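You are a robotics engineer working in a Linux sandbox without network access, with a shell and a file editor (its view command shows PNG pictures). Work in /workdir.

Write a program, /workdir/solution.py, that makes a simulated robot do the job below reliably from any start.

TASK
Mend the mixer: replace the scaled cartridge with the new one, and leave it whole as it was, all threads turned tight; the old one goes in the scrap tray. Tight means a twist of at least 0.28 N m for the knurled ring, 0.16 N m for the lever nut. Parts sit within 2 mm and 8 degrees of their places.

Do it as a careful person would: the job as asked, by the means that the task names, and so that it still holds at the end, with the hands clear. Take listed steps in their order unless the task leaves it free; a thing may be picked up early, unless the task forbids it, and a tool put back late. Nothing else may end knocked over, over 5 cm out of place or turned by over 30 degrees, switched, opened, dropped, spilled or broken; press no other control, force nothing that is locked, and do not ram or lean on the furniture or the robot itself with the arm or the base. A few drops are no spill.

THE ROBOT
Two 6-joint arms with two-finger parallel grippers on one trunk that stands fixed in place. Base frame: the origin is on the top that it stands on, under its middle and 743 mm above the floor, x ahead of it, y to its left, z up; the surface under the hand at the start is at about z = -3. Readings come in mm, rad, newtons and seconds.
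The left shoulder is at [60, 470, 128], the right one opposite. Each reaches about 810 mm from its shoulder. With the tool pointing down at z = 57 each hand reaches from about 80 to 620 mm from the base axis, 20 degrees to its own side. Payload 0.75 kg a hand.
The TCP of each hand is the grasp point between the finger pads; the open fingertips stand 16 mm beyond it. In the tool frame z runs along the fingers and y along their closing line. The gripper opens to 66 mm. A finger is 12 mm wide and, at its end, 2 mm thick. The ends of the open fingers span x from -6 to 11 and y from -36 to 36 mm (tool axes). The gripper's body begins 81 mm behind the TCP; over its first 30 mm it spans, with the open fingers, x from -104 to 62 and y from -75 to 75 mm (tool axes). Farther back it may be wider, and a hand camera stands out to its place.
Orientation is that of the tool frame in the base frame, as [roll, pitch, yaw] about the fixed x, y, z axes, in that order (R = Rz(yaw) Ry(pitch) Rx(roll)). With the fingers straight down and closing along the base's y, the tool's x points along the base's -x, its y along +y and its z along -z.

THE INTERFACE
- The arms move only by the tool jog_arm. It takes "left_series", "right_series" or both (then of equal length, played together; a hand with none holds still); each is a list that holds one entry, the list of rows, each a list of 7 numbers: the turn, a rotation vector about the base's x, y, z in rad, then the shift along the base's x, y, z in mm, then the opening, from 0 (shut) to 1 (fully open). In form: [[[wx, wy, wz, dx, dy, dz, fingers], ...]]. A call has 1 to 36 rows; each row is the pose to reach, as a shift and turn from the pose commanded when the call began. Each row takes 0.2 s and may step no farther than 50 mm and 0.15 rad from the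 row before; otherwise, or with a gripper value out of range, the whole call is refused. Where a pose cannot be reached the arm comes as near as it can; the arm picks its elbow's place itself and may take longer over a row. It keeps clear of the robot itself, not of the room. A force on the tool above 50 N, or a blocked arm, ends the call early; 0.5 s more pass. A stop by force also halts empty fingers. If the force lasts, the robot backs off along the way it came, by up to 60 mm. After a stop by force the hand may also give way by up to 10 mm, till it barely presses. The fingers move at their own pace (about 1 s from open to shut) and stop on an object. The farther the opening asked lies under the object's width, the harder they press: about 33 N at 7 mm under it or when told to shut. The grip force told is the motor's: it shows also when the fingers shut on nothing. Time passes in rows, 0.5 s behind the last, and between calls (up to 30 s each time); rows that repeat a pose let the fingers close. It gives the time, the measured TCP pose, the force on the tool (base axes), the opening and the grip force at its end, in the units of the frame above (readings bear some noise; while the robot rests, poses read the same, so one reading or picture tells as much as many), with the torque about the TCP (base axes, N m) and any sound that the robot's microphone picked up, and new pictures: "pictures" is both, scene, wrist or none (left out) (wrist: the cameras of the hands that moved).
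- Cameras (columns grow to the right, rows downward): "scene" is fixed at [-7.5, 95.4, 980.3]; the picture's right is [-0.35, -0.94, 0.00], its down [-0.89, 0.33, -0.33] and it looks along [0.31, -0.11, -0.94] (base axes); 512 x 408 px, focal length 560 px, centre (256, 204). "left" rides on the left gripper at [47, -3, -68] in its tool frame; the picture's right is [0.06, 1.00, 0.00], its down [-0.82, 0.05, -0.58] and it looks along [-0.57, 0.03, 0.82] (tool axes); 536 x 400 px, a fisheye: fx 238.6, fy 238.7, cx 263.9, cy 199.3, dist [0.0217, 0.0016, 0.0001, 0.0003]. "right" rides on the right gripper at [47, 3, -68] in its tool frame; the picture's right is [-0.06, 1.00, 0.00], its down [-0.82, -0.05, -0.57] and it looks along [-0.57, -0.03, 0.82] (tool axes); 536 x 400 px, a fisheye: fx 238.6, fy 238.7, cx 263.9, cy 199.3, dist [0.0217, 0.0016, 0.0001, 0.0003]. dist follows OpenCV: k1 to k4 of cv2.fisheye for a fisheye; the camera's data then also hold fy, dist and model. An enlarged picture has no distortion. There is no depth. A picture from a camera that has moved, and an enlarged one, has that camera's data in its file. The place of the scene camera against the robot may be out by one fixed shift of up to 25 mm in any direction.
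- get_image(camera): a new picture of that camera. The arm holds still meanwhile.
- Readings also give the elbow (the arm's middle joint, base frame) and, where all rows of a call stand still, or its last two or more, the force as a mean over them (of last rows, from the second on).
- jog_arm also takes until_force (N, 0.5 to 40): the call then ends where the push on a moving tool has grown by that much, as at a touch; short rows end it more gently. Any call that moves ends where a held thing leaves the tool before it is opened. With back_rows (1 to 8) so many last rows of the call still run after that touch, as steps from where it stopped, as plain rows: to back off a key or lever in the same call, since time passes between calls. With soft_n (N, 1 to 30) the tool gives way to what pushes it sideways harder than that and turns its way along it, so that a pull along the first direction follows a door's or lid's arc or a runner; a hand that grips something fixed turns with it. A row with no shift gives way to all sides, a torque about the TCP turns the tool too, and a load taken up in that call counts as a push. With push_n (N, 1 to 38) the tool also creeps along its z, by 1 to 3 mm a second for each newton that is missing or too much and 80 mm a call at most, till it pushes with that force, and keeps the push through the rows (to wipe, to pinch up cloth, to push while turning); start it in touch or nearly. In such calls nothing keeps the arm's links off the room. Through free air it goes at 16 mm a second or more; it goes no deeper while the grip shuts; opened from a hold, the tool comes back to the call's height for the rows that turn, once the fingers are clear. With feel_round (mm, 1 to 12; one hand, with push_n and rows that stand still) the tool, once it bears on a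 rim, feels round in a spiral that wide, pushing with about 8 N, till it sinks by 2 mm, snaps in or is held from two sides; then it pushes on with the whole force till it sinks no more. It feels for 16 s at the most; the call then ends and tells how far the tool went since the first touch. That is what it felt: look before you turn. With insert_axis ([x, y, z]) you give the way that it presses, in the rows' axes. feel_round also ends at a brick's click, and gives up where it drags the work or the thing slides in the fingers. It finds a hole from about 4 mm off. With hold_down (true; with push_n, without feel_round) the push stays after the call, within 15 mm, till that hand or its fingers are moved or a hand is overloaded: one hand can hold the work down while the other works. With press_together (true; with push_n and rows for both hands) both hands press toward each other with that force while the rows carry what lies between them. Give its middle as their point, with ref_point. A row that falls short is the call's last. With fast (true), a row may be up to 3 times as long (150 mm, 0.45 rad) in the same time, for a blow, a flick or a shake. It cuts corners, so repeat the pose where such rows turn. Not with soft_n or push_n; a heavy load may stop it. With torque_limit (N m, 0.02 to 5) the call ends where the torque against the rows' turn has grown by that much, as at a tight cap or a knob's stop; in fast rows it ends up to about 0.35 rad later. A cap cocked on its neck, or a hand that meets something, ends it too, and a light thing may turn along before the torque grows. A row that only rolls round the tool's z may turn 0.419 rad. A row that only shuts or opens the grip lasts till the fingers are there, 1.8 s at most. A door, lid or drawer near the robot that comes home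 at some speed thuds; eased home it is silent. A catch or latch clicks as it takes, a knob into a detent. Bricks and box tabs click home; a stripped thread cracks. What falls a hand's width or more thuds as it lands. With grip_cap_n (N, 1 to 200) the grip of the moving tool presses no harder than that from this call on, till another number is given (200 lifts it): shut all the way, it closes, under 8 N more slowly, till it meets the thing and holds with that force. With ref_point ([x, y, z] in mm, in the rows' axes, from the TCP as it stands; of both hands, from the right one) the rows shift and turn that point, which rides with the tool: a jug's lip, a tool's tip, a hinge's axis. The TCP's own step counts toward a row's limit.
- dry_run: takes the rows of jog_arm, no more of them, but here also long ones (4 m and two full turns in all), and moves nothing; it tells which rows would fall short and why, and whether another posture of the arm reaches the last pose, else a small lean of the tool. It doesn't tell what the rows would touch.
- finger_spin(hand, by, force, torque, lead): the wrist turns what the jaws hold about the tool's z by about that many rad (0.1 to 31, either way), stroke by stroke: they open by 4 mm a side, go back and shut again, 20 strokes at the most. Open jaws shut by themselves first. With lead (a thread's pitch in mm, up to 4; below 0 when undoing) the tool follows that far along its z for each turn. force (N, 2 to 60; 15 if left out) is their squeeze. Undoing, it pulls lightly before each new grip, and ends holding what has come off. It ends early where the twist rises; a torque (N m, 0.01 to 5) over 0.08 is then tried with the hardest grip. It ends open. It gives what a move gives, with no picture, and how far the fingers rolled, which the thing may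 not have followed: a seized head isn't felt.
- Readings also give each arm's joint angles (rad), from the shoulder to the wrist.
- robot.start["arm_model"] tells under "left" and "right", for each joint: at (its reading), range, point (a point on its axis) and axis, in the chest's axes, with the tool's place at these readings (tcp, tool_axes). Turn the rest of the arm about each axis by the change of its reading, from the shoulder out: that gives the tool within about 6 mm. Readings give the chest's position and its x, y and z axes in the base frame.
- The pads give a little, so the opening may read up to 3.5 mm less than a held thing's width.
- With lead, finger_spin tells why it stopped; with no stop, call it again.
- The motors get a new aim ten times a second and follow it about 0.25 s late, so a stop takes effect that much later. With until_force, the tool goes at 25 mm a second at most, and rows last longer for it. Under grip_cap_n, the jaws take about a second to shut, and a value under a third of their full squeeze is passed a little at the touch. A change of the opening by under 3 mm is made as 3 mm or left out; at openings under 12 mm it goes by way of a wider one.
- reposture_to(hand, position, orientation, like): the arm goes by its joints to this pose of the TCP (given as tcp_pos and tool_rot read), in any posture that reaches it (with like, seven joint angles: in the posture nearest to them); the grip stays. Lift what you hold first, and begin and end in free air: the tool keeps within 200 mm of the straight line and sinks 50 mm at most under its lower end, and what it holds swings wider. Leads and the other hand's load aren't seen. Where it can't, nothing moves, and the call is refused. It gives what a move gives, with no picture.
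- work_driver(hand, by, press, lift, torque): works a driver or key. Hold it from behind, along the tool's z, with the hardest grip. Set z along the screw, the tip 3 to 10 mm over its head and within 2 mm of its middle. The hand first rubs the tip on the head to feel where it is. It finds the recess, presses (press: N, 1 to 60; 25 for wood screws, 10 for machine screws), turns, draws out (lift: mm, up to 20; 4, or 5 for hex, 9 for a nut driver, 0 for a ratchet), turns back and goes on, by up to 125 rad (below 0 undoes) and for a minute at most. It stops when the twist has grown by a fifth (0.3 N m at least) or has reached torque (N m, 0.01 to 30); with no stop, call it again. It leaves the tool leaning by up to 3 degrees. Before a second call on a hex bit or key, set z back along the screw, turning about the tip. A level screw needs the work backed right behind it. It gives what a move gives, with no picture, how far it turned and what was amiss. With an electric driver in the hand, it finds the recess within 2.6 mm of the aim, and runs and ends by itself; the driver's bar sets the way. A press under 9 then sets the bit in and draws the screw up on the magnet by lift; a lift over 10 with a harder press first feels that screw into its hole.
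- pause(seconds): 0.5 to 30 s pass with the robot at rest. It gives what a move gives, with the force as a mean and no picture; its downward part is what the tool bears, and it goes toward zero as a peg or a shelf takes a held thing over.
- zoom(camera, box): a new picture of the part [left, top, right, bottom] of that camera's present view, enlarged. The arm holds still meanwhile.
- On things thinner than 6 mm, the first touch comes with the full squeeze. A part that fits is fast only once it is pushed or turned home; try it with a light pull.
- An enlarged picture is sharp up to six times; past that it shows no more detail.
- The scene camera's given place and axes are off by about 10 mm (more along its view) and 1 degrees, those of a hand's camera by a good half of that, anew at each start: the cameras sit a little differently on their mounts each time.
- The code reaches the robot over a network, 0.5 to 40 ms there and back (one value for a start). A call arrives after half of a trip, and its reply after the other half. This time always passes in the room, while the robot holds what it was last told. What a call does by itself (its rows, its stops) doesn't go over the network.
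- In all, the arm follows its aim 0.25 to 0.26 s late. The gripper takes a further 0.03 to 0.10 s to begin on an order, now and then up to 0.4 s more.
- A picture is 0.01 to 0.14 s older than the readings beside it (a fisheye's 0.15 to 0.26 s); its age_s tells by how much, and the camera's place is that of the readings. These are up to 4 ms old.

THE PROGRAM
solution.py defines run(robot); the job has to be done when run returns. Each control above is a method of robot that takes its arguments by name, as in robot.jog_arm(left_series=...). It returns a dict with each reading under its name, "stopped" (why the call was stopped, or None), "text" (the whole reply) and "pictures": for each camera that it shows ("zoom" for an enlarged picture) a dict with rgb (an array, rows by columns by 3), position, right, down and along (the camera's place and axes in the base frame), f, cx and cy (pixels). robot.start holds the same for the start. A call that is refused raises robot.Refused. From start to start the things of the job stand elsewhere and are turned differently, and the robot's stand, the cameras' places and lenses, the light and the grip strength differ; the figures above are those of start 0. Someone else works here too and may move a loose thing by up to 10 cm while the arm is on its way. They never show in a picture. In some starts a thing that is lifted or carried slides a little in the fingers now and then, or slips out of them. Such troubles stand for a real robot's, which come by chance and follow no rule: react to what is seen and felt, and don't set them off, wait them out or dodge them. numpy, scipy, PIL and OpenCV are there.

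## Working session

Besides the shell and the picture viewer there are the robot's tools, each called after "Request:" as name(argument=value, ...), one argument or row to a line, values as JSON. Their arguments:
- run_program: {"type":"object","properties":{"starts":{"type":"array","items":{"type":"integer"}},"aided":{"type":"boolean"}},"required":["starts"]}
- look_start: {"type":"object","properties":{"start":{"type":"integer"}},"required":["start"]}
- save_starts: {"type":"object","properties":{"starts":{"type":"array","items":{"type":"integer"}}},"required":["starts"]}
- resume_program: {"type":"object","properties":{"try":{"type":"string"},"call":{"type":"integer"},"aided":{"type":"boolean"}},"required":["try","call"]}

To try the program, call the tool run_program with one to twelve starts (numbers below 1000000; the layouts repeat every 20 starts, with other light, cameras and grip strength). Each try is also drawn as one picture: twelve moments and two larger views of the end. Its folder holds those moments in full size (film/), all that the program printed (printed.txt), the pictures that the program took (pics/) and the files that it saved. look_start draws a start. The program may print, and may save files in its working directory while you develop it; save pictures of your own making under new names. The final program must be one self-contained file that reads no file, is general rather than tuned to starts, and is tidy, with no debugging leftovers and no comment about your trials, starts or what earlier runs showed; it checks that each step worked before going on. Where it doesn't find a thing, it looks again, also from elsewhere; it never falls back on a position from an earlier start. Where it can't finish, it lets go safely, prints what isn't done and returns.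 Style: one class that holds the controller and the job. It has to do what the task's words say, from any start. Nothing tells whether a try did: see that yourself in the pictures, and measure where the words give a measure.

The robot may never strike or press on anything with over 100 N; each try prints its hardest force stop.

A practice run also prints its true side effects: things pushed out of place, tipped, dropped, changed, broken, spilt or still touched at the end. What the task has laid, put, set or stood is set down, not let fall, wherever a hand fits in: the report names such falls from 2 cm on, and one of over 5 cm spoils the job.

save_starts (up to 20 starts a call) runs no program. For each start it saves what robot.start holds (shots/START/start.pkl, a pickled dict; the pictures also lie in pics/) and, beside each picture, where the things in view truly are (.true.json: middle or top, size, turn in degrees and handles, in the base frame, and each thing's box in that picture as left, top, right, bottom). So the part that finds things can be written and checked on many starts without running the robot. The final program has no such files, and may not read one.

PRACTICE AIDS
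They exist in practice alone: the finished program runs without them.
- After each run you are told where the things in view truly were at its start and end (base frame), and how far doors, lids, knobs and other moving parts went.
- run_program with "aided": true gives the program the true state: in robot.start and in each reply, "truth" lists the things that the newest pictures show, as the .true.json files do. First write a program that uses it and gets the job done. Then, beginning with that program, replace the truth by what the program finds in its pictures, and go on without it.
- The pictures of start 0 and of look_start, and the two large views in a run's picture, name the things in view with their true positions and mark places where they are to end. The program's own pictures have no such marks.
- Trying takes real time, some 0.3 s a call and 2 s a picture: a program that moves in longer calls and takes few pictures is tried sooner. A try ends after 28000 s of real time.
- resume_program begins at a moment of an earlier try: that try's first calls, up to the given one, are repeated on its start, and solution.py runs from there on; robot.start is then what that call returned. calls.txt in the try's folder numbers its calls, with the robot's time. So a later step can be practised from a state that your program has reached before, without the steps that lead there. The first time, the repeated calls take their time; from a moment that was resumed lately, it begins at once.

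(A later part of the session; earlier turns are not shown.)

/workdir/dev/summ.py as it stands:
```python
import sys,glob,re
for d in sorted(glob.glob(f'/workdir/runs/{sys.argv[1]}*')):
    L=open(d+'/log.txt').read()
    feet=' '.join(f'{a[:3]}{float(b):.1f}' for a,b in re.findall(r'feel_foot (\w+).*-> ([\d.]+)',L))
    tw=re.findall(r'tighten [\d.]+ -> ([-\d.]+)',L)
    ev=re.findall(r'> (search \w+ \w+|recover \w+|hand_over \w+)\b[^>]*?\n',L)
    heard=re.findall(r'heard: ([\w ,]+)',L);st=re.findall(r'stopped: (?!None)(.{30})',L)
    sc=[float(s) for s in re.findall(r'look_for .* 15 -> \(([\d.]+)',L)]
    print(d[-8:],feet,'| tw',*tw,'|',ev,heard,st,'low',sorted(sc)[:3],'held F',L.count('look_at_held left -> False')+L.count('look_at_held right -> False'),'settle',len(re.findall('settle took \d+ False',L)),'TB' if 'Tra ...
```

Request:
run_program(
  starts=[612,613,614,615,616,617,618,619,620,621,622,623],
  aided=true,
)

```text
start 612: the program ran to its end; ended at 1808 s after 1332 calls; force stops 0; side effects: none; picture: runs/051_start612/film.png
truly, at the start (base frame, mm): new cartridge middle [207.0, -22.0, 35.0], turned -133.0 degrees; mixer lever middle [274.0, 109.0, 130.0], turned -88.0 degrees; dome cover middle [307.0, 110.0, 110.0], turned -88.0 degrees; lever nut middle [307.0, 110.0, 147.0], turned -64.0 degrees; scrap tray top [339.0, -132.0, -5.0], turned -102.0 degrees; scrap tray middle [339.0, -132.0, 6.0], turned -102.0 degrees; leaflet middle [627.0, 28.0, 124.0], turned -95.0 degrees
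truly, at the end (base frame, mm): new cartridge middle [306.0, 111.0, 105.0], turned 92.0 degrees; mixer lever middle [274.0, 110.0, 132.0], turned -89.0 degrees; knurled ring middle [307.0, 110.0, 101.0], turned 11.0 degrees; dome cover middle [307.0, 110.0, 110.0], turned -94.0 degrees; lever nut middle [307.0, 110.0, 146.0], turned -33.0 degrees; scaled cartridge middle [335.0, -139.0, 39.0], turned -89.0 degrees; scrap tray top [339.0, -132.0, -5.0], turned -102.0 degrees
done in 2090

start 613: the program ran to its end; ended at 1285 s after 935 calls; force stops 0; side effects: none; picture: runs/051_start613/film.png
truly, at the start (base frame, mm): new cartridge middle [325.0, 151.0, 42.0], turned -111.0 degrees; mixer lever middle [192.0, 145.0, 139.0], turned -92.0 degrees; dome cover middle [224.0, 144.0, 117.0], turned -92.0 degrees; lever nut middle [224.0, 144.0, 152.0], turned -92.0 degrees; scrap tray top [348.0, -108.0, 2.0], turned -65.0 degrees; leaflet middle [548.0, 231.0, 131.0], turned -96.0 degrees
truly, at the end (base frame, mm): new cartridge middle [224.0, 143.0, 112.0], turned -91.0 degrees; mixer lever middle [192.0, 144.0, 139.0], turned -92.0 degrees; knurled ring middle [224.0, 144.0, 108.0], turned 113.0 degrees; dome cover middle [224.0, 144.0, 117.0], turned -98.0 degrees; lever nut middle [224.0, 144.0, 152.0], turned 102.0 degrees; scaled cartridge middle [346.0, -108.0, 46.0], turned -89.0 degrees; scrap tray top [349.0, -107.0, 2.0], turned -65.0 degrees; leaflet middle [548.0, 231.0, 131.0], turned -96.0 degrees
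done in 1549

start 614: the program ran to its end; ended at 1286 s after 943 calls; force stops 0; side effects: none; picture: runs/051_start614/film.png
truly, at the start (base frame, mm): new cartridge middle [142.0, 8.0, 42.0], turned -67.0 degrees; mixer lever middle [213.0, 160.0, 138.0], turned -78.0 degrees; dome cover middle [245.0, 166.0, 118.0], turned -78.0 degrees; lever nut middle [245.0, 166.0, 154.0], turned -7.0 degrees; scrap tray top [272.0, -109.0, 3.0], turned -49.0 degrees; leaflet middle [579.0, 181.0, 132.0], turned -90.0 degrees
truly, at the end (base frame, mm): new cartridge middle [244.0, 166.0, 112.0], turned -78.0 degrees; mixer lever middle [212.0, 159.0, 140.0], turned -78.0 degrees; knurled ring middle [245.0, 166.0, 109.0], turned -37.0 degrees; dome cover middle [245.0, 166.0, 118.0], turned -11.0 degrees; lever nut middle [245.0, 166.0, 153.0], turned 101.0 degrees; scaled cartridge middle [269.0, -110.0, 46.0], turned -98.0 degrees; scrap tray top [272.0, -109.0, 3.0], turned -49.0 degrees
done in 1559

start 615: the program ran to its end; ended at 1259 s after 947 calls; force stops 0; side effects: none; picture: runs/051_start615/film.png
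truly, at the start (base frame, mm): new cartridge middle [135.0, 14.0, 42.0], turned -41.0 degrees; mixer lever middle [276.0, 97.0, 137.0], turned -88.0 degrees; dome cover middle [309.0, 98.0, 117.0], turned -88.0 degrees; lever nut middle [309.0, 98.0, 153.0], turned -121.0 degrees; scrap tray top [388.0, -49.0, 2.0], turned 7.0 degrees; scrap tray middle [388.0, -49.0, 13.0], turned 7.0 degrees; leaflet middle [646.0, 50.0, 131.0], turned -83.0 degrees
truly, at the end (base frame, mm): new cartridge middle [309.0, 98.0, 112.0], turned -87.0 degrees; mixer lever middle [276.0, 97.0, 139.0], turned -88.0 degrees; knurled ring middle [309.0, 98.0, 108.0], turned -44.0 degrees; dome cover middle [309.0, 98.0, 117.0], turned -62.0 degrees; lever nut middle [309.0, 98.0, 152.0], turned 20.0 degrees; scaled cartridge middle [350.0, -75.0, 46.0], turned -99.0 degrees; scrap tray top [388.0, -49.0, 2.0], turned 7.0 degrees
done in 1486

start 616: the program ran to its end; ended at 1263 s after 944 calls; force stops 0; side effects: none; picture: runs/051_start616/film.png
truly, at the start (base frame, mm): new cartridge middle [111.0, 152.0, 38.0], turned 35.0 degrees; mixer lever middle [193.0, 66.0, 135.0], turned -78.0 degrees; dome cover middle [225.0, 73.0, 113.0], turned -78.0 degrees; lever nut middle [225.0, 73.0, 148.0], turned 4.0 degrees; scrap tray top [123.0, -163.0, -2.0], turned 96.0 degrees; leaflet middle [443.0, 191.0, 127.0], turned -86.0 degrees; scrap tray middle [123.0, -163.0, 9.0], turned 96.0 degrees
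truly, at the end (base frame, mm): new cartridge middle [225.0, 73.0, 108.0], turned 101.0 degrees; mixer lever middle [192.0, 66.0, 135.0], turned -79.0 degrees; dome cover middle [225.0, 73.0, 113.0], turned -60.0 degrees; lever nut middle [225.0, 73.0, 148.0], turned -21.0 degrees; scaled cartridge middle [125.0, -172.0, 42.0], turned -177.0 degrees; scrap tray top [123.0, -163.0, -2.0], turned 96.0 degrees; leaflet middle [443.0, 190.0, 127.0], turned -86.0 degrees
done in 1487

start 617: the program ran to its end; ended at 1332 s after 995 calls; force stops 0; side effects: none; picture: runs/051_start617/film.png
truly, at the start (base frame, mm): new cartridge middle [147.0, -30.0, 37.0], turned -149.0 degrees; mixer lever middle [283.0, 133.0, 134.0], turned -85.0 degrees; dome cover middle [315.0, 136.0, 112.0], turned -85.0 degrees; lever nut middle [315.0, 136.0, 147.0], turned -85.0 degrees; scrap tray top [432.0, -88.0, -3.0], turned -86.0 degrees; leaflet middle [550.0, 269.0, 126.0], turned -81.0 degrees
truly, at the end (base frame, mm): mixer lever middle [283.0, 133.0, 134.0], turned -84.0 degrees; dome cover middle [315.0, 136.0, 112.0], turned -172.0 degrees; lever nut middle [315.0, 136.0, 147.0], turned -79.0 degrees; scaled cartridge middle [408.0, -119.0, 41.0], turned 95.0 degrees; scrap tray top [432.0, -88.0, -3.0], turned -86.0 degrees; leaflet middle [550.0, 269.0, 126.0], turned -81.0 degrees
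done in 1590

start 618: the program ran to its end; ended at 1544 s after 1109 calls; force stops 0; side effects: none; picture: runs/051_start618/film.png
truly, at the start (base frame, mm): new cartridge middle [120.0, -93.0, 37.0], turned -178.0 degrees; mixer lever middle [216.0, 96.0, 134.0], turned -93.0 degrees; dome cover middle [248.0, 94.0, 112.0], turned -93.0 degrees; lever nut middle [248.0, 94.0, 148.0], turned -93.0 degrees; scrap tray top [283.0, -221.0, -2.0], turned -77.0 degrees; scrap tray middle [283.0, -221.0, 9.0], turned -77.0 degrees; leaflet middle [576.0, 10.0, 126.0], turned -106.0 degrees
truly, at the end (base frame, mm): new cartridge middle [249.0, 94.0, 107.0], turned 86.0 degrees; mixer lever middle [216.0, 97.0, 134.0], turned -94.0 degrees; knurled ring middle [248.0, 94.0, 103.0], turned 68.0 degrees; dome cover middle [248.0, 94.0, 112.0], turned -92.0 degrees; lever nut middle [248.0, 94.0, 148.0], turned -109.0 degrees; scaled cartridge middle [284.0, -216.0, 41.0], turned -81.0 degrees; scrap tray top [283.0, -221.0, -2.0], turned -77.0 degrees; scrap tray middle [283.0, -221.0, 9.0], turned -77.0 degrees
done in 1871

start 619: the program ran to its end; ended at 1378 s after 1002 calls; force stops 0; side effects: none; picture: runs/051_start619/film.png
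truly, at the start (base frame, mm): new cartridge middle [161.0, 93.0, 39.0], turned -85.0 degrees; mixer lever middle [241.0, 110.0, 137.0], turned -102.0 degrees; dome cover middle [273.0, 103.0, 115.0], turned -102.0 degrees; lever nut middle [273.0, 103.0, 150.0], turned -102.0 degrees; scrap tray top [158.0, -83.0, 0.0], turned -150.0 degrees; scrap tray middle [158.0, -83.0, 11.0], turned -150.0 degrees; leaflet middle [578.0, 94.0, 129.0], turned -82.0 degrees
truly, at the end (base frame, mm): new cartridge middle [273.0, 102.0, 109.0], turned -103.0 degrees; mixer lever middle [241.0, 109.0, 137.0], turned -102.0 degrees; knurled ring middle [273.0, 103.0, 106.0], turned -59.0 degrees; dome cover middle [273.0, 103.0, 115.0], turned -51.0 degrees; lever nut middle [273.0, 103.0, 150.0], turned -107.0 degrees; scaled cartridge middle [162.0, -86.0, 43.0], turned -55.0 degrees; scrap tray top [158.0, -83.0, 0.0], turned -150.0 degrees
done in 1637

start 620: the program ran to its end; ended at 1348 s after 1006 calls; force stops 0; side effects: none; picture: runs/051_start620/film.png
truly, at the start (base frame, mm): new cartridge middle [203.0, -136.0, 41.0], turned -110.0 degrees; mixer lever middle [250.0, 59.0, 138.0], turned -93.0 degrees; dome cover middle [282.0, 57.0, 116.0], turned -93.0 degrees; lever nut middle [282.0, 57.0, 151.0], turned -93.0 degrees; scrap tray top [331.0, -168.0, 1.0], turned -111.0 degrees; scrap tray middle [331.0, -168.0, 12.0], turned -111.0 degrees; leaflet middle [606.0, 2.0, 130.0], turned -98.0 degrees
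truly, at the end (base frame, mm): new cartridge middle [282.0, 58.0, 111.0], turned 87.0 degrees; mixer lever middle [249.0, 60.0, 138.0], turned -93.0 degrees; knurled ring middle [282.0, 57.0, 107.0], turned 74.0 degrees; dome cover middle [282.0, 57.0, 116.0], turned -103.0 degrees; lever nut middle [282.0, 57.0, 151.0], turned -108.0 degrees; scaled cartridge middle [331.0, -162.0, 45.0], turned -68.0 degrees; scrap tray top [331.0, -168.0, 1.0], turned -111.0 degrees; scrap tray middle [331.0, -168.0, 12.0], turned -111.0 degrees
done in 1605

start 621: the program ran to its end; ended at 1016 s after 611 calls; force stops 0; side effects: none; picture: runs/051_start621/film.png
truly, at the start (base frame, mm): new cartridge middle [253.0, 282.0, 42.0], turned -60.0 degrees; mixer lever middle [148.0, 188.0, 137.0], turned -77.0 degrees; dome cover middle [179.0, 195.0, 117.0], turned -77.0 degrees; lever nut middle [179.0, 195.0, 154.0], turned 36.0 degrees; scrap tray top [163.0, -92.0, 2.0], turned 79.0 degrees; leaflet middle [500.0, 350.0, 131.0], turned -87.0 degrees
truly, at the end (base frame, mm): new cartridge middle [180.0, 195.0, 112.0], turned -77.0 degrees; mixer lever middle [285.0, 33.0, 9.0], turned 27.0 degrees; knurled ring middle [-63.0, 136.0, 7.0], turned -173.0 degrees; dome cover middle [340.0, 304.0, 9.0], turned 124.0 degrees; lever nut middle [305.0, 182.0, 6.0], turned -20.0 degrees; scaled cartridge middle [163.0, -94.0, 46.0], turned -175.0 degrees; scrap tray top [163.0, -92.0, 2.0], turned 79.0 degrees; leaflet middle [500.0, 350.0, 131.0], turned -87.0 degrees
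FAILED fit the ring Unfinished('the ring was not found')

start 622: the program ran to its end; ended at 1359 s after 1005 calls; force stops 0; side effects: none; picture: runs/051_start622/film.png
truly, at the start (base frame, mm): new cartridge middle [88.0, 28.0, 39.0], turned -6.0 degrees; mixer lever middle [270.0, 88.0, 135.0], turned -105.0 degrees; dome cover middle [302.0, 79.0, 114.0], turned -105.0 degrees; lever nut middle [302.0, 79.0, 151.0], turned -166.0 degrees; scrap tray top [277.0, -187.0, 0.0], turned -95.0 degrees; scrap tray middle [277.0, -187.0, 11.0], turned -95.0 degrees; leaflet middle [555.0, 94.0, 128.0], turned -94.0 degrees
truly, at the end (base frame, mm): mixer lever middle [270.0, 87.0, 137.0], turned -104.0 degrees; dome cover middle [302.0, 79.0, 114.0], turned -124.0 degrees; lever nut middle [302.0, 79.0, 150.0], turned 151.0 degrees; scaled cartridge middle [269.0, -188.0, 43.0], turned 148.0 degrees; scrap tray top [277.0, -186.0, 0.0], turned -95.0 degrees; scrap tray middle [277.0, -186.0, 11.0], turned -95.0 degrees
done in 1596

start 623: the program ran to its end; ended at 1237 s after 917 calls; force stops 0; side effects: none; picture: runs/051_start623/film.png
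truly, at the start (base frame, mm): new cartridge middle [120.0, 39.0, 40.0], turned -60.0 degrees; mixer lever middle [266.0, 109.0, 138.0], turned -103.0 degrees; dome cover middle [298.0, 101.0, 116.0], turned -103.0 degrees; lever nut middle [298.0, 101.0, 151.0], turned -103.0 degrees; scrap tray top [278.0, -203.0, 1.0], turned -127.0 degrees; leaflet middle [541.0, -65.0, 130.0], turned -110.0 degrees; scrap tray middle [278.0, -203.0, 12.0], turned -127.0 degrees
truly, at the end (base frame, mm): new cartridge middle [298.0, 101.0, 110.0], turned -103.0 degrees; mixer lever middle [266.0, 109.0, 138.0], turned -103.0 degrees; dome cover middle [298.0, 101.0, 116.0], turned -105.0 degrees; lever nut middle [298.0, 101.0, 151.0], turned -118.0 degrees; scaled cartridge middle [274.0, -200.0, 44.0], turned 139.0 degrees; scrap tray top [278.0, -202.0, 1.0], turned -127.0 degrees; scrap tray middle [278.0, -202.0, 12.0], turned -127.0 degrees
done in 1453
```

```bash
cd /workdir && python3 dev/summ.py 051 2>/dev/null | cut -c1-330; grep -n "ring" runs/051_start621/log.txt | grep -v "grip left" | cut -c1-150 | head -60
```

```text
start612 nut146.2 lev128.2 dom106.7 rin100.5 old68.8 new71.0 new71.0 new70.8 new71.1 new70.8 new70.9 new71.0 new71.0 new71.0 new68.4 rin99.4 dom106.8 lev128.1 nut144.9 | tw 0.59 0.33 | [] ['pop', 'snap'] [] low [0.76, 0.8, 0.8] held F 2 settle 0 
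start613 nut144.9 lev128.2 dom107.0 rin100.0 old68.4 new68.7 rin99.3 dom106.7 lev128.3 nut144.9 | tw 0.52 0.32 | [] ['pop', 'snap'] [] low [0.75, 0.77, 0.78] held F 0 settle 0 
start614 nut145.6 lev127.6 dom106.2 rin98.7 old68.1 new67.9 rin98.7 dom106.0 lev127.7 nut144.3 | tw 0.51 0.37 | [] ['pop', 'snap'] [] low [0.8, 0.84, 0.84] held F 3 settle 0 
start615 nut145.1 lev127.5 dom106.2 rin98.4 old67.7 new67.4 rin98.5 dom105.8 lev127.5 nut144.2 | tw 0.56 0.35 | [] ['pop', 'snap'] [] low [0.76, 0.8, 0.83] held F 0 settle 0 
start616 nut144.9 lev127.9 dom106.5 rin100.3 old68.4 new68.4 rin99.3 dom106.4 lev127.8 nut144.6 | tw 0.56 0.37 | [] ['pop', 'snap'] [] low [0.67, 0.78, 0.8] held F 0 settle 0 
start617 nut144.9 lev128.0 dom106.8 rin99.9 old68.5 new68.4 rin99.2 dom106.4 lev128.1 nut144.8 | tw 0.52 0.29 0.30 | ['search left nut'] ['pop', 'snap'] [] low [0.0, 0.39, 0.75] held F 0 settle 0 
start618 nut145.2 lev128.3 dom107.1 rin100.1 old68.9 new68.8 rin99.5 dom107.1 lev128.3 nut145.1 | tw 0.52 0.34 | ['recover old', 'search right old'] ['pop', 'snap'] ['stopped in row 5 (right hand):'] low [0.75, 0.79, 0.82] held F 2 settle 0 
start619 nut144.8 lev128.1 dom106.9 rin99.3 old68.4 new68.5 rin99.1 dom106.6 lev128.2 nut144.8 | tw 0.53 0.35 0.42 | [] ['pop', 'snap'] ['stopped in row 2 (left hand): '] low [0.54, 0.73, 0.74] held F 1 settle 0 
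start620 nut145.0 lev128.2 dom107.2 rin100.0 old68.8 new68.6 rin99.3 dom106.7 lev128.2 nut145.0 | tw 0.41 0.25 | [] ['pop', 'snap'] [] low [0.74, 0.81, 0.82] held F 0 settle 0 
start621 nut145.3 lev127.3 dom106.1 rin99.7 old67.7 new68.1 | tw | ['search left ring'] ['pop'] [] low [0.0, 0.4, 0.8] held F 0 settle 0 TB
start622 nut144.8 lev127.2 dom105.8 rin98.4 old67.6 new67.6 rin98.3 dom105.9 lev127.4 nut144.0 | tw 0.52 0.32 | [] ['pop', 'snap'] [] low [0.69, 0.79, 0.8] held F 2 settle 0 
start623 nut144.6 lev127.9 dom106.5 rin100.5 old68.3 new68.5 rin99.1 dom106.7 lev127.9 nut144.5 | tw 0.57 0.34 | [] ['pop', 'snap'] [] low [0.79, 0.85, 0.85] held F 0 settle 0 
63:# 4 take off the ring
65:[276] feel_foot ring -> 99.74 
66:> unscrew ring 99.74
75:[299] unscrew ring 99.74 -> None 
83: [320] look_for left ring [-23.6 191.8  -1.6]@-161/0 15 -> (0.92, [-22.8 191.7  -1.4]@0/0) 
136:# 8 fit the ring
137:> pick left ring
138: [463] best_grasp left ring [-23.6 191.8  -1.4]@-161/0 -> (-1.86, 0) 
139: [469] look_for left ring [-23.6 191.8  -1.4]@-161/0 15 -> (0, None) 
140: > search left ring
141:  [476] look_for left ring [175.  167.5  16.6]@-0/180 30 -> (0.57, [178.8 170.5  30.3]@-137/164) 
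142:  [478] look_for left ring [232.2 265.8  18.9]@-165/90 30 -> (0.40, [234.  264.6  22.6]@-168/95) 
143:  [480] look_for left ring [262.5  55.3  18.9]@120/90 30 -> (0.58, [264.9  70.9  18.5]@-2/160) 
144:  [482] look_for left ring [ 80.  158.8  16.6]@-0/180 30 -> (0.36, [ 59.1 153.5  18.8]@100/89) 
145:  [484] look_for left ring [195.  217.5  16.6]@-0/180 30 -> (0.40, [172.5 183.5  29.3]@90/157) 
146:  [486] look_for left ring [236.5 158.   18.9]@15/90 30 -> (0.39, [237.5 162.9  16.5]@12/85) 
147:  [489] look_for left ring [264.9  70.9  18.5]@-2/160 15 -> (0.40, [259.4  66.9  19. ]@0/171) 
148:  [495] look_for left ring [194.5 -19.   18.9]@75/90 30 -> (0.52, [207.7  -8.9  17.1]@-102/71) 
149:  [497] look_for left ring [260.  151.5  18.9]@-165/90 30 -> (0.46, [220.1 138.6  18.6]@-78/93) 
150:  [499] look_for left ring [157.  -14.   18.9]@75/90 30 -> (0.43, [139.8   3.9  13.7]@-102/71) 
151:  [501] look_for left ring [15.8 42.3 18.9]@75/90 30 -> (0.47, [-4.7 49.6 16.7]@-95/67) 
152:  [503] look_for left ring [286.7  -6.6  18.9]@-135/90 30 -> (0.50, [285.8   1.4  14.1]@30/73) 
153:  [505] look_for left ring [137.8 -14.4  18.9]@90/90 30 -> (0.48, [ 98.2 -30.2  18.5]@-12/96) 
154:  [510] look_for left ring [426.  157.5  16.6]@-0/180 30 -> (0.47, [430.  175.7  22.2]@78/92) 
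155:  [512] look_for left ring [423.5 223.7  16.6]@-0/180 30 -> (0.44, [452.9 259.5  18.8]@-87/90) 
156:  [514] look_for left ring [285.9  67.5  18.9]@-0/90 30 -> (0.62, [265.5  62.6  17.9]@-42/161) 
157:  [516] look_for left ring [235.9 150.   18.9]@-0/90 30 -> (0.56, [243.  179.2  13.4]@-167/66) 
158:  [518] look_for left ring [264.8  60.9  18.9]@-120/90 30 -> (0.65, [266.   63.2  19.4]@-0/160) 
159:  [520] look_for left ring [588.5 155.   16.6]@-0/180 30 -> (0.34, [580.1 156.7  21.5]@-168/90) 
160:  [525] look_for left ring [672.7 418.1  -1.4]@-0/0 30 -> (0.40, [667.5 419.   21.7]@-1/163) 
161:  [527] look_for left ring [560.2 335.6  -1.4]@-0/0 30 -> (0.47, [571.5 324.7  18.9]@57/92) 
162:  [529] look_for left ring [521.4 490.6  -1.4]@-0/0 30 -> (0.29, [520.3 516.   18.7]@168/88) 
163:  [531] look_for left ring [463.9 275.6  16.6]@-0/180 30 -> (0.39, [498.7 265.2  18.8]@180/92) 
164:  [533] look_for left ring [421.4 424.4  -1.4]@-0/0 30 -> (0.44, [420.6 421.4  18.8]@90/92) 
165:  [538] look_for left ring [335.7 296.7  18.9]@-0/90 30 -> (0.61, [338.5 300.1  -1.4]@0/0) 
166:  [540] look_for left ring [144.6 374.4  18.9]@-90/90 30 -> (0.38, [145.1 374.9  17.1]@-91/95) 
167:  [542] look_for left ring [ 35.8 118.3  18.9]@60/90 30 -> (0.27, [ 51.9 138.7  14.3]@-75/65) 
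168:  [544] look_for left ring [197.1 219.2  -1.4]@-0/0 30 -> (0.39, [234.8 250.9  30.9]@-167/96) 
169:  [546] look_for left ring [ 74.6 140.5  -1.4]@-0/0 30 -> (0.50, [ 99.4 179.3  13.7]@-75/69) 
170:  [548] look_for left ring [182.3 380.5  18.9]@180/90 30 -> (0.36, [183.8 382.   18.9]@180/91) 
171:  [553] look_for left ring [339.9 304.9  18.9]@-60/90 30 -> (0.61, [345.1 287.5  13.6]@120/61) 
172:  [555] look_for left ring [212.8 255.7  18.9]@15/90 30 -> (0.43, [202.1 264.   18.9]@15/90) 
173:  [557] look_for left ring [342.4 318.   18.9]@60/90 30 -> (0.59, [339.2 301.9   1.4]@-134/10) 
174:  [559] look_for left ring [423.7 317.7  -1.4]@-0/0 30 -> (0.49, [421.3 318.1  19. ]@79/96) 
175:  [561] look_for left ring [157.5 257.7  16.6]@-0/180 30 -> (0.47, [154.  296.6  22.3]@-64/65) 
176:  [563] look_for left ring [466.2 385.2  16.6]@-0/180 30 -> (0.28, [466.5 394.9  16.5]@-118/87) 
177:  [570] look_for right ring [ 210.3 -137.5   19.4]@-15/90 30 -> (0.47, [ 232.9 -119.2   23.2]@168/89) 
178:  [572] look_for right ring [38.7 27.  19.4]@60/90 30 -> (0.31, [49.2 19.8 18.1]@-166/69) 
179:  [574] look_for right ring [277.6  78.9  19.4]@-120/90 30 -> (0.38, [260.   54.2  25.5]@87/160) 
180:  [576] look_for right ring [ 216.1 -113.3   19.4]@-0/90 30 -> (0.49, [239.7 -85.8  21.6]@169/90) 
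181:  [578] look_for right ring [226.1 -48.3  19.4]@-0/90 30 -> (0.40, [234.9 -67.1  19.3]@164/93) 
182:  [580] look_for right ring [36.1  9.2 19.4]@-0/90 30 -> (0.36, [ 72.9 -21.8  17. ]@166/66) 
183:  [585] look_for right ring [222.1 -54.4  19.4]@-0/90 30 -> (0.55, [238.5 -53.3  14.5]@178/64) 
184:  [587] look_for right ring [242.4 -22.9  19.4]@-135/90 30 -> (0.50, [209.  -33.9  22.1]@-90/159) 
185:  [595] look_for right ring [ 117.2 -147.7   -0.9]@-0/0 30 -> (0.58, [ 103.1 -140.3   18.5]@168/68) 
186:  [597] look_for right ring [ 208.8 -154.4   19.4]@-15/90 30 -> (0.39, [ 208.5 -128.3   19. ]@-12/86) 
187:  [599] look_for right ring [245.7 -94.7  19.4]@165/90 30 -> (0.42, [241.7 -77.3  20. ]@175/90) 
188:  [601] look_for right ring [ 188.5 -162.7   17.1]@-0/180 30 -> (0.35, [ 184.  -165.4   28.7]@45/177) 
189:  [603] look_for right ring [ 193.5 -117.7   17.1]@-0/180 30 -> (0.35, [ 235.6 -109.3   24.6]@178/92) 
190:  [605] look_for right ring [ 139.7 -380.3   19.4]@90/90 30 -> (0.46, [ 138.  -380.8   16.3]@90/95) 
```

View /workdir/runs/051_start621/film.png

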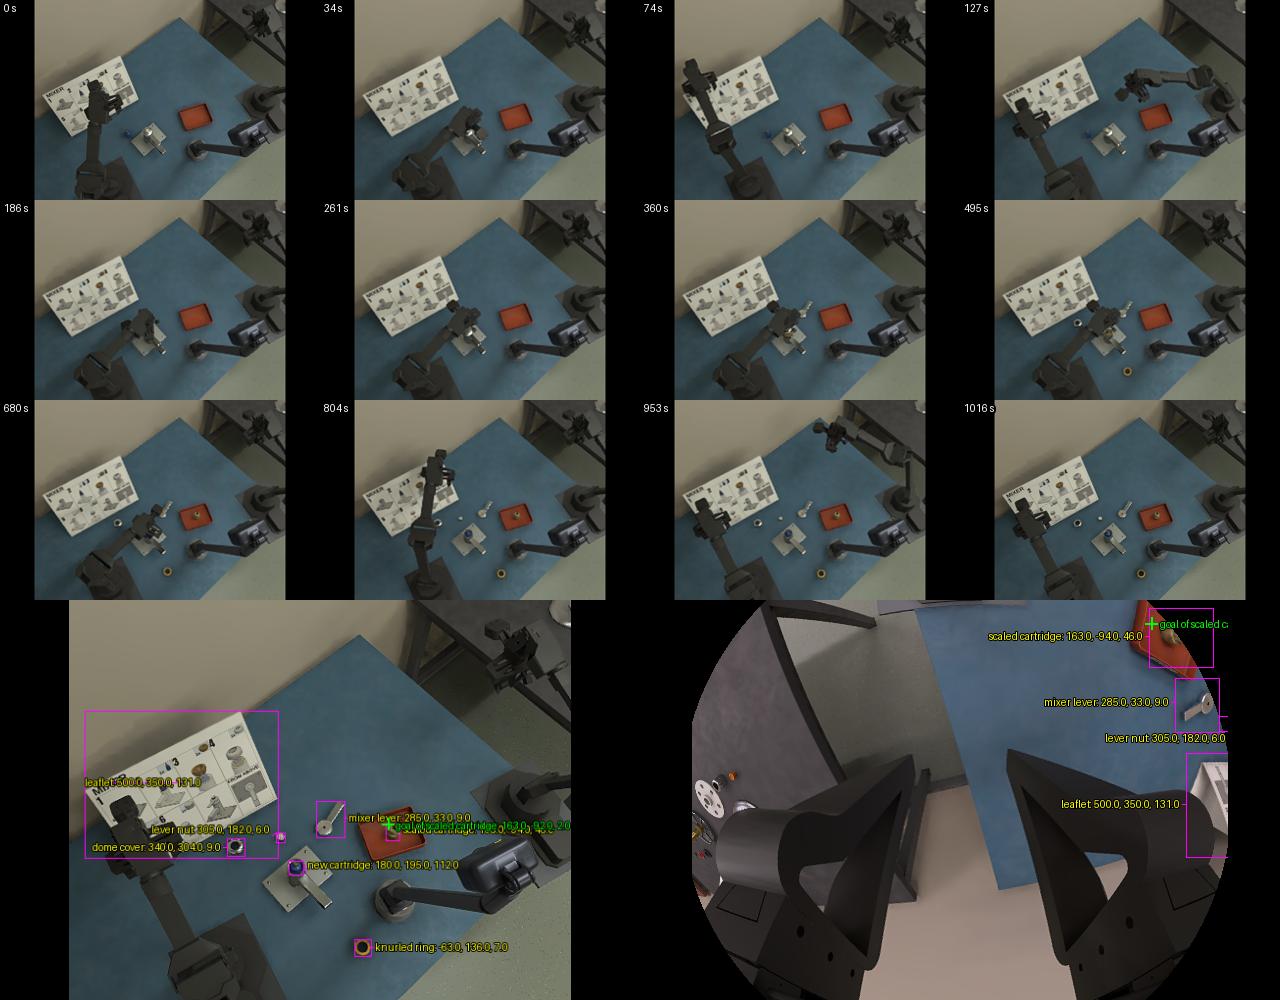

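```bash
cd /workdir && sed -n '/^# 7/,/^# 8/p' runs/051_start612/log.txt | cut -c1-190 | grep -v "release\|plan_spot\|spot_is"; echo; grep "rolls\|tighten" runs/051_start620/log.txt | tail -12 | cut -c1-200; grep -B4 -A8 "stopped in" runs/051_start619/log.txt | cut -c1-200
```

```text
# 7 fit the new cartridge
> pick left new cartridge
 [423] best_grasp left new cartridge [194.5 -25.1  -7.8]@-44/0 -> (-1.31, 0) 
 [427] look_for left new cartridge [194.5 -25.1  -7.8]@-44/0 15 -> (0.89, [195.6 -25.7  -7.8]@-44/0) 
 [432] look_for left new cartridge [195.6 -25.7  -7.8]@-44/0 15 -> (0.88, [196.3 -26.   -7.8]@137/0) 
 [434] grip left new cartridge [196.3 -26.   -7.8]@137/0 -> True tip [-103.  -130.3   37.8] tilt [-0.7 -0.2] yaw -76.3 gap 24.6 grip 30.2 F [1.6, -6.5, 2.1] Tz 0.06 held [ 2.1  0.  56. ] pit
[436] pick left new cartridge -> True 
> lower_onto new cartridge
   seen [ 2.3 -0.  61. ] pitch -1.5 dyaw -2.5 score 0.84
 [440] look_at_held left -> False  held [ 2.3 -0.  61. ] pitch -1.5
[440] lower_onto new cartridge -> None 
> set_down left aside
   seen [ 2.1  0.  61.5] pitch -1.5 dyaw -0.2 score 0.82
 [448] look_at_held left -> False  held [ 2.3 -0.  61. ] pitch -1.5
 [455] press left [179.8  23.3  41.4]@-104/178 -> 11.68 tip [-118.5  -80.4   42.7] tilt [-2.   0.3] yaw -104.9 gap 24.6 grip 30.4 F [0.6, -1.6, 9.8] Tz 0.01
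 [460] look_for left new cartridge [180.2  22.6  -8. ]@111/0 15 -> (0.87, [180.2  23.6  -8. ]@111/0) 
[460] set_down left aside -> aside 
> pick left new cartridge
 [460] best_grasp left new cartridge [180.2  22.6  -8. ]@111/0 -> (-1.31, 0) 
 [464] look_for left new cartridge [180.2  22.6  -8. ]@111/0 15 -> (0.86, [180.6  23.5  -8. ]@110/0) 
 [469] look_for left new cartridge [180.6  23.5  -8. ]@110/0 15 -> (0.80, [180.7  23.4  -8. ]@-160/0) 
 [473] grip left new cartridge [180.7  23.4  -8. ]@-160/0 -> True tip [-118.3  -79.    38.5] tilt [0.3 0.3] yaw -76.9 gap 24.6 grip 29.8 F [-0.4, -0.1, -0.1] Tz 0.01 held [-0.3  0.  56.8] pi
[475] pick left new cartridge -> True 
> lower_onto new cartridge
   seen [-0.4  0.1 56.7] pitch 0.2 dyaw 0.0 score 0.71
 [479] look_at_held left -> True  held [-0.3  0.  56.8] pitch 0.3
 [502] press left [296.4 105.2 122.6]@-94/180 6 -> -0.69 tip [ -0.4   0.4 111.6] tilt [0.3 0.1] yaw -95.7 gap 24.6 grip 30.2 F [1.8, -3.7, 11.0] Tz -0.03
[502] lower_onto new cartridge -> 70.81 
> push_home
  [520] press left [296.4 105.2 125.6]@1/180 30 -> 8.48 tip [ -0.2   0.9 123.7] tilt [-0.1 -0. ] yaw -0.0 gap 17.2 grip 1.6 F [-2.3, 1.9, 36.9] Tz 0.08
 [522] feel_foot new cartridge 30 -> 70.98 
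 [528] grip left new cartridge [296.4 105.2  67.3]@1/0 -> True tip [ -0.4   0.3 113.9] tilt [0.4 0.2] yaw -0.0 gap 24.8 grip 29.9 F [1.6, -3.2, 0.8] Tz 0.0 held [-0.5  0.  56.9] pitch 0.2
 [535] press left [296.4 105.2 122.8]@1/180 18 0.10 -> 1.29 tip [  0.5   0.8 113.7] tilt [-0.1 -0.1] yaw -4.8 gap 24.8 grip 29.6 F [-1.6, 2.6, 21.1] Tz 0.16
  [554] press left [296.4 105.2 125.6]@1/180 30 -> 8.51 tip [ -1.1   0.6 123.7] tilt [0.1 0.2] yaw 0.0 gap 17.2 grip 0.9 F [-2.3, 3.2, 44.0] Tz 0.05
 [556] feel_foot new cartridge 30 -> 71.01 
 [566] settle took 7 True tip [ -0.2   0.3 113. ] tilt [-0.   0.1] yaw 0.0 gap 39.8 grip 0.0 F [-0.8, 2.8, -0.4] Tz -0.05 sag [ 1.   1.6 -4.9 -0.2  3.4  1.5] play [-0.5  0.7 -1.2  0.8  0.3 -
 [567] grip left new cartridge [296.4 105.2  67.4]@1/0 -> True tip [ -0.6  -0.3 113.1] tilt [-0.1  0.2] yaw 0.1 gap 24.6 grip 29.7 F [-1.1, 2.0, -0.3] Tz 0.02 held [-0.7  0.  56.1] pitch 0.2
 [574] press left [296.4 105.2 121.9]@1/180 18 0.25 -> 1.32 tip [ -0.3   0.5 112.9] tilt [-0.2  0. ] yaw -13.3 gap 24.6 grip 30.2 F [-1.7, 0.6, 31.9] Tz 0.19
  [592] press left [296.4 105.2 125.6]@1/180 30 -> 8.31 tip [ -0.5   0.6 123.5] tilt [-0.   0.1] yaw 0.0 gap 17.2 grip 2.6 F [0.7, -0.5, 42.6] Tz 0.03
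 [594] feel_foot new cartridge 30 -> 70.81 
 [598] grip left new cartridge [296.4 105.2  67.2]@1/0 -> True tip [  0.2  -0.5 113.7] tilt [-0.2 -0.1] yaw -0.1 gap 24.6 grip 30.0 F [0.0, -0.5, 4.0] Tz 0.04 held [ 0.3  0.  56.9] pitch -0.
 [605] press left [296.4 105.2 122.7]@1/180 18 0.50 -> -4.40 tip [ -1.1   1.7 107.9] tilt [0.4 0.4] yaw -27.3 gap 24.6 grip 29.9 F [1.0, 0.8, 23.0] Tz 0.2
  [623] press left [296.4 105.2 125.6]@1/180 30 -> 8.59 tip [ -0.1  -0.3 123.8] tilt [-0.2 -0. ] yaw 0.1 gap 17.2 grip 2.0 F [0.1, 1.0, 37.7] Tz 0.01
 [625] feel_foot new cartridge 30 -> 71.09 
[625] push_home -> 71.09 
> draw_out new cartridge 71.09
 [629] grip left new cartridge [296.4 105.2  65.4]@1/0 -> True tip [ -0.3   1.  110.8] tilt [ 0.2 -0. ] yaw 0.0 gap 24.6 grip 29.8 F [0.6, -2.1, 4.1] Tz 0.01 held [-0.3  0.  55.7] pitch -0.0
[642] draw_out new cartridge 71.09 -> None 
> lower_onto new cartridge
   seen [-1.9 -0.1 57.6] pitch -1.3 dyaw 15.3 score 0.54
 [645] look_at_held left -> True  held [-0.3  0.  55.7] pitch -0.0
 [662] press left [296.1 105.2 121.5]@1/180 6 -> -0.01 tip [ -0.6   0.2 111.2] tilt [ 0.1 -0.1] yaw 0.1 gap 24.4 grip 30.6 F [-0.3, -0.7, 15.8] Tz 0.04
[662] lower_onto new cartridge -> 71.49 
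> push_home
  [679] press left [296.4 105.2 125.6]@1/180 30 -> 8.29 tip [ -0.3   0.2 123.5] tilt [-0.2 -0. ] yaw 0.1 gap 17.8 grip 1.4 F [-2.9, 4.9, 34.1] Tz 0.05
 [681] feel_foot new cartridge 30 -> 70.79 
 [688] grip left new cartridge [296.4 105.2  67.1]@1/0 -> True tip [ -0.7   0.1 113.4] tilt [-0.1  0. ] yaw -0.1 gap 24.6 grip 29.8 F [0.2, -0.2, -0.3] Tz -0.01 held [-0.7  0.  56.6] pitch 0
 [695] press left [296.4 105.2 122.4]@1/180 18 0.10 -> 0.91 tip [ -0.7  -0.4 113. ] tilt [ 0.1 -0.1] yaw -4.6 gap 24.6 grip 30.4 F [-1.4, 0.1, 27.6] Tz 0.22
  [714] press left [296.4 105.2 125.6]@1/180 30 -> 8.36 tip [  0.7  -0.4 123.6] tilt [-0.3 -0.3] yaw 0.0 gap 17.2 grip 1.0 F [-0.3, 2.0, 37.3] Tz 0.0
 [716] feel_foot new cartridge 30 -> 70.86 
 [724] grip left new cartridge [296.4 105.2  67.2]@1/0 -> True tip [ -0.1  -0.2 113.4] tilt [ 0.1 -0.3] yaw 0.1 gap 24.8 grip 30.1 F [0.1, -0.4, 0.0] Tz 0.0 held [ 0.1  0.  56.6] pitch -0.3
 [731] press left [296.4 105.2 122.4]@1/180 18 0.25 -> 1.13 tip [  0.1   0.2 113.2] tilt [-0.1 -0.1] yaw -12.9 gap 24.6 grip 30.0 F [-0.5, 2.3, 29.1] Tz 0.23
  [748] press left [296.4 105.2 125.6]@1/180 30 -> 8.47 tip [ -0.   -0.2 123.7] tilt [-0.2 -0.1] yaw 0.1 gap 17.2 grip 1.4 F [1.4, -1.9, 41.6] Tz 0.05
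 [750] feel_foot new cartridge 30 -> 70.97 
 [757] grip left new cartridge [296.4 105.2  67.3]@1/0 -> True tip [ -0.8  -0.  112.9] tilt [0.4 0.2] yaw 0.1 gap 24.6 grip 29.6 F [-0.7, -0.4, 0.2] Tz -0.02 held [-0.9  0.  55.9] pitch 0.2
 [764] press left [296.4 105.2 121.8]@1/180 18 0.50 -> 1.09 tip [ -0.2   0.8 112.5] tilt [-0.2  0.1] yaw -27.4 gap 24.6 grip 29.4 F [0.4, -1.4, 30.3] Tz 0.26
  [783] press left [296.4 105.2 125.6]@1/180 30 -> 8.48 tip [ -1.3   0.3 123.7] tilt [ 0. -0.] yaw -0.0 gap 16.8 grip 0.7 F [-1.9, 1.2, 43.6] Tz 0.03
 [785] feel_foot new cartridge 30 -> 70.98 
[785] push_home -> 70.98 
> draw_out new cartridge 70.98
 [794] grip left new cartridge [296.4 105.2  65.3]@1/0 -> True tip [  0.6   0.2 110.4] tilt [ 0.3 -0.4] yaw 0.2 gap 24.4 grip 29.8 F [1.0, -1.1, -0.7] Tz 0.01 held [ 0.9  0.  55.4] pitch -0.
[808] draw_out new cartridge 70.98 -> None 
> lower_onto new cartridge
   seen [-0.4  0.1 57.4] pitch -2.2 dyaw -6.1 score 0.85
 [811] look_at_held left -> True  held [ 0.9  0.  55.4] pitch -0.4
 [830] press left [296.8 105.2 121.3]@2/180 6 -> -0.50 tip [ -0.    0.8 110.4] tilt [ 0.1 -0.3] yaw 0.1 gap 24.6 grip 30.0 F [1.9, -4.3, 3.9] Tz 0.0
[830] lower_onto new cartridge -> 71.00 
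> push_home
  [849] press left [296.4 105.2 125.6]@1/180 30 -> 8.50 tip [ -0.4   0.1 123.7] tilt [-0.2  0. ] yaw -0.0 gap 17.2 grip 0.9 F [-0.6, 0.8, 36.6] Tz 0.03
 [851] feel_foot new cartridge 30 -> 71.00 
 [860] grip left new cartridge [296.4 105.2  67.4]@1/0 -> True tip [ -0.3   0.7 113.6] tilt [0.2 0.3] yaw -0.0 gap 24.6 grip 29.7 F [0.9, 0.3, 0.0] Tz -0.02 held [-0.5  0.  56.6] pitch 0.3
 [861] press left [296.4 105.2 122.5]@1/180 18 0.10 -> -0.78 tip [ -0.1   0.9 111.3] tilt [-0.2  0.1] yaw -6.0 gap 24.6 grip 30.2 F [2.9, -3.1, 0.8] Tz 0.06
  [879] press left [296.4 105.2 125.6]@1/180 30 -> 5.87 tip [ -0.2   0.4 121.1] tilt [-0.1 -0.1] yaw -0.0 gap 16.8 grip 0.6 F [0.4, -0.7, 37.4] Tz 0.03
 [881] feel_foot new cartridge 30 -> 68.37 
[881] push_home -> 68.37 
== checkpoint 7 call 881 t 1266.3
# 8 fit the ring

   rolls *3 *4 *4 *2 *0 *-3 *-1 *0 *0 *3 *3 *0 3
   rolls *4 *0 *5 *5 *2 *-2 *1 1 0 1 4 2 4 7 -1 1 -1 3 -2 2 0 1 5 2 3 1 9 27
   rolls 19 18 27 30 37 37 40 41 42
 [691] tighten 0.48 -> 0.41 tip [  3.7   0.9 110.4] tilt [-0.9 -0.7] yaw -164.1 gap 39.5 grip 32.9 F [5.9, -8.0, -2.9] Tz 0.42
   rolls *3 *4 *3 *3 *2 *0 *0 *1 *-3 *7 *0 *4 2
   rolls *1 *-1 *0 *1 *3 *2 *1 *2 *1 *-2 *2 *-3 4
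   rolls *-2 *0 *2 *0 *2 *1 *4 *3 *2 *1 *0 *0 3
   rolls *0 *-1 *1 *3 *0 *3 *3 *-3 *1 *0 *3 *5 2
   rolls *2 *-3 *4 *0 *0 *-2 *0 *-2 *5 *0 1 2 3 3 2 2 3 5 3 2
   rolls 2 0 2 -1 5 10 8 18
   rolls 23 15 28 25 21 26 24 22 22 22 27 21 22 24 23 18
 [986] tighten 0.31 -> 0.25 tip [  0.9  -0.2 151. ] tilt [ 0.4 -0.2] yaw 9.0 gap 23.0 grip 33.3 F [-2.5, 4.9, 4.4] Tz 0.18
 [973] press left [275.2 107.  167.4]@-12/180 3 -> 6.15 tip [ -1.2  -0.2 159.9] tilt [-0.1  0. ] yaw -0.1 gap 13.0 grip 1.0 F [-3.2, 3.9, 12.4] Tz 0.0
[975] feel_foot nut 3 -> 144.85 
== checkpoint 11 call 975 t 1339.8
# 12 leave the lever in line with the spout
  [985] jog_arm {} stopped: stopped in row 2 (left hand): the held thing left the tool; the commanded pose is now the measured one | stopped in row 2 (left hand): the held thing left the tool; the com
[992] grip left nut [275.2 107.  144.4]@-12/0 -> True tip [  0.1   0.  150. ] tilt [-0.3  0. ] yaw -0.0 gap 23.0 grip 32.9 F [0.0, 0.1, 4.6] Tz 0.01 held [ 0.1  0.  19.3] pitch 0.0
  rolls 42
  rolls 42
[994] tighten 0.29 -> 0.42 tip [  0.1   0.  150. ] tilt [-0.3  0.1] yaw -1.2 gap 23.0 grip 32.9 F [-0.1, -2.0, 3.9] Tz 0.42
[996] release left -> None tip [  0.8  -0.6 150.1] tilt [-0.4 -0. ] yaw -1.3 gap 38.0 grip 0.0 F [2.6, -4.1, 0.5] Tz -0.06
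== checkpoint 12 call 1000 t 1371.3
real 1637
```

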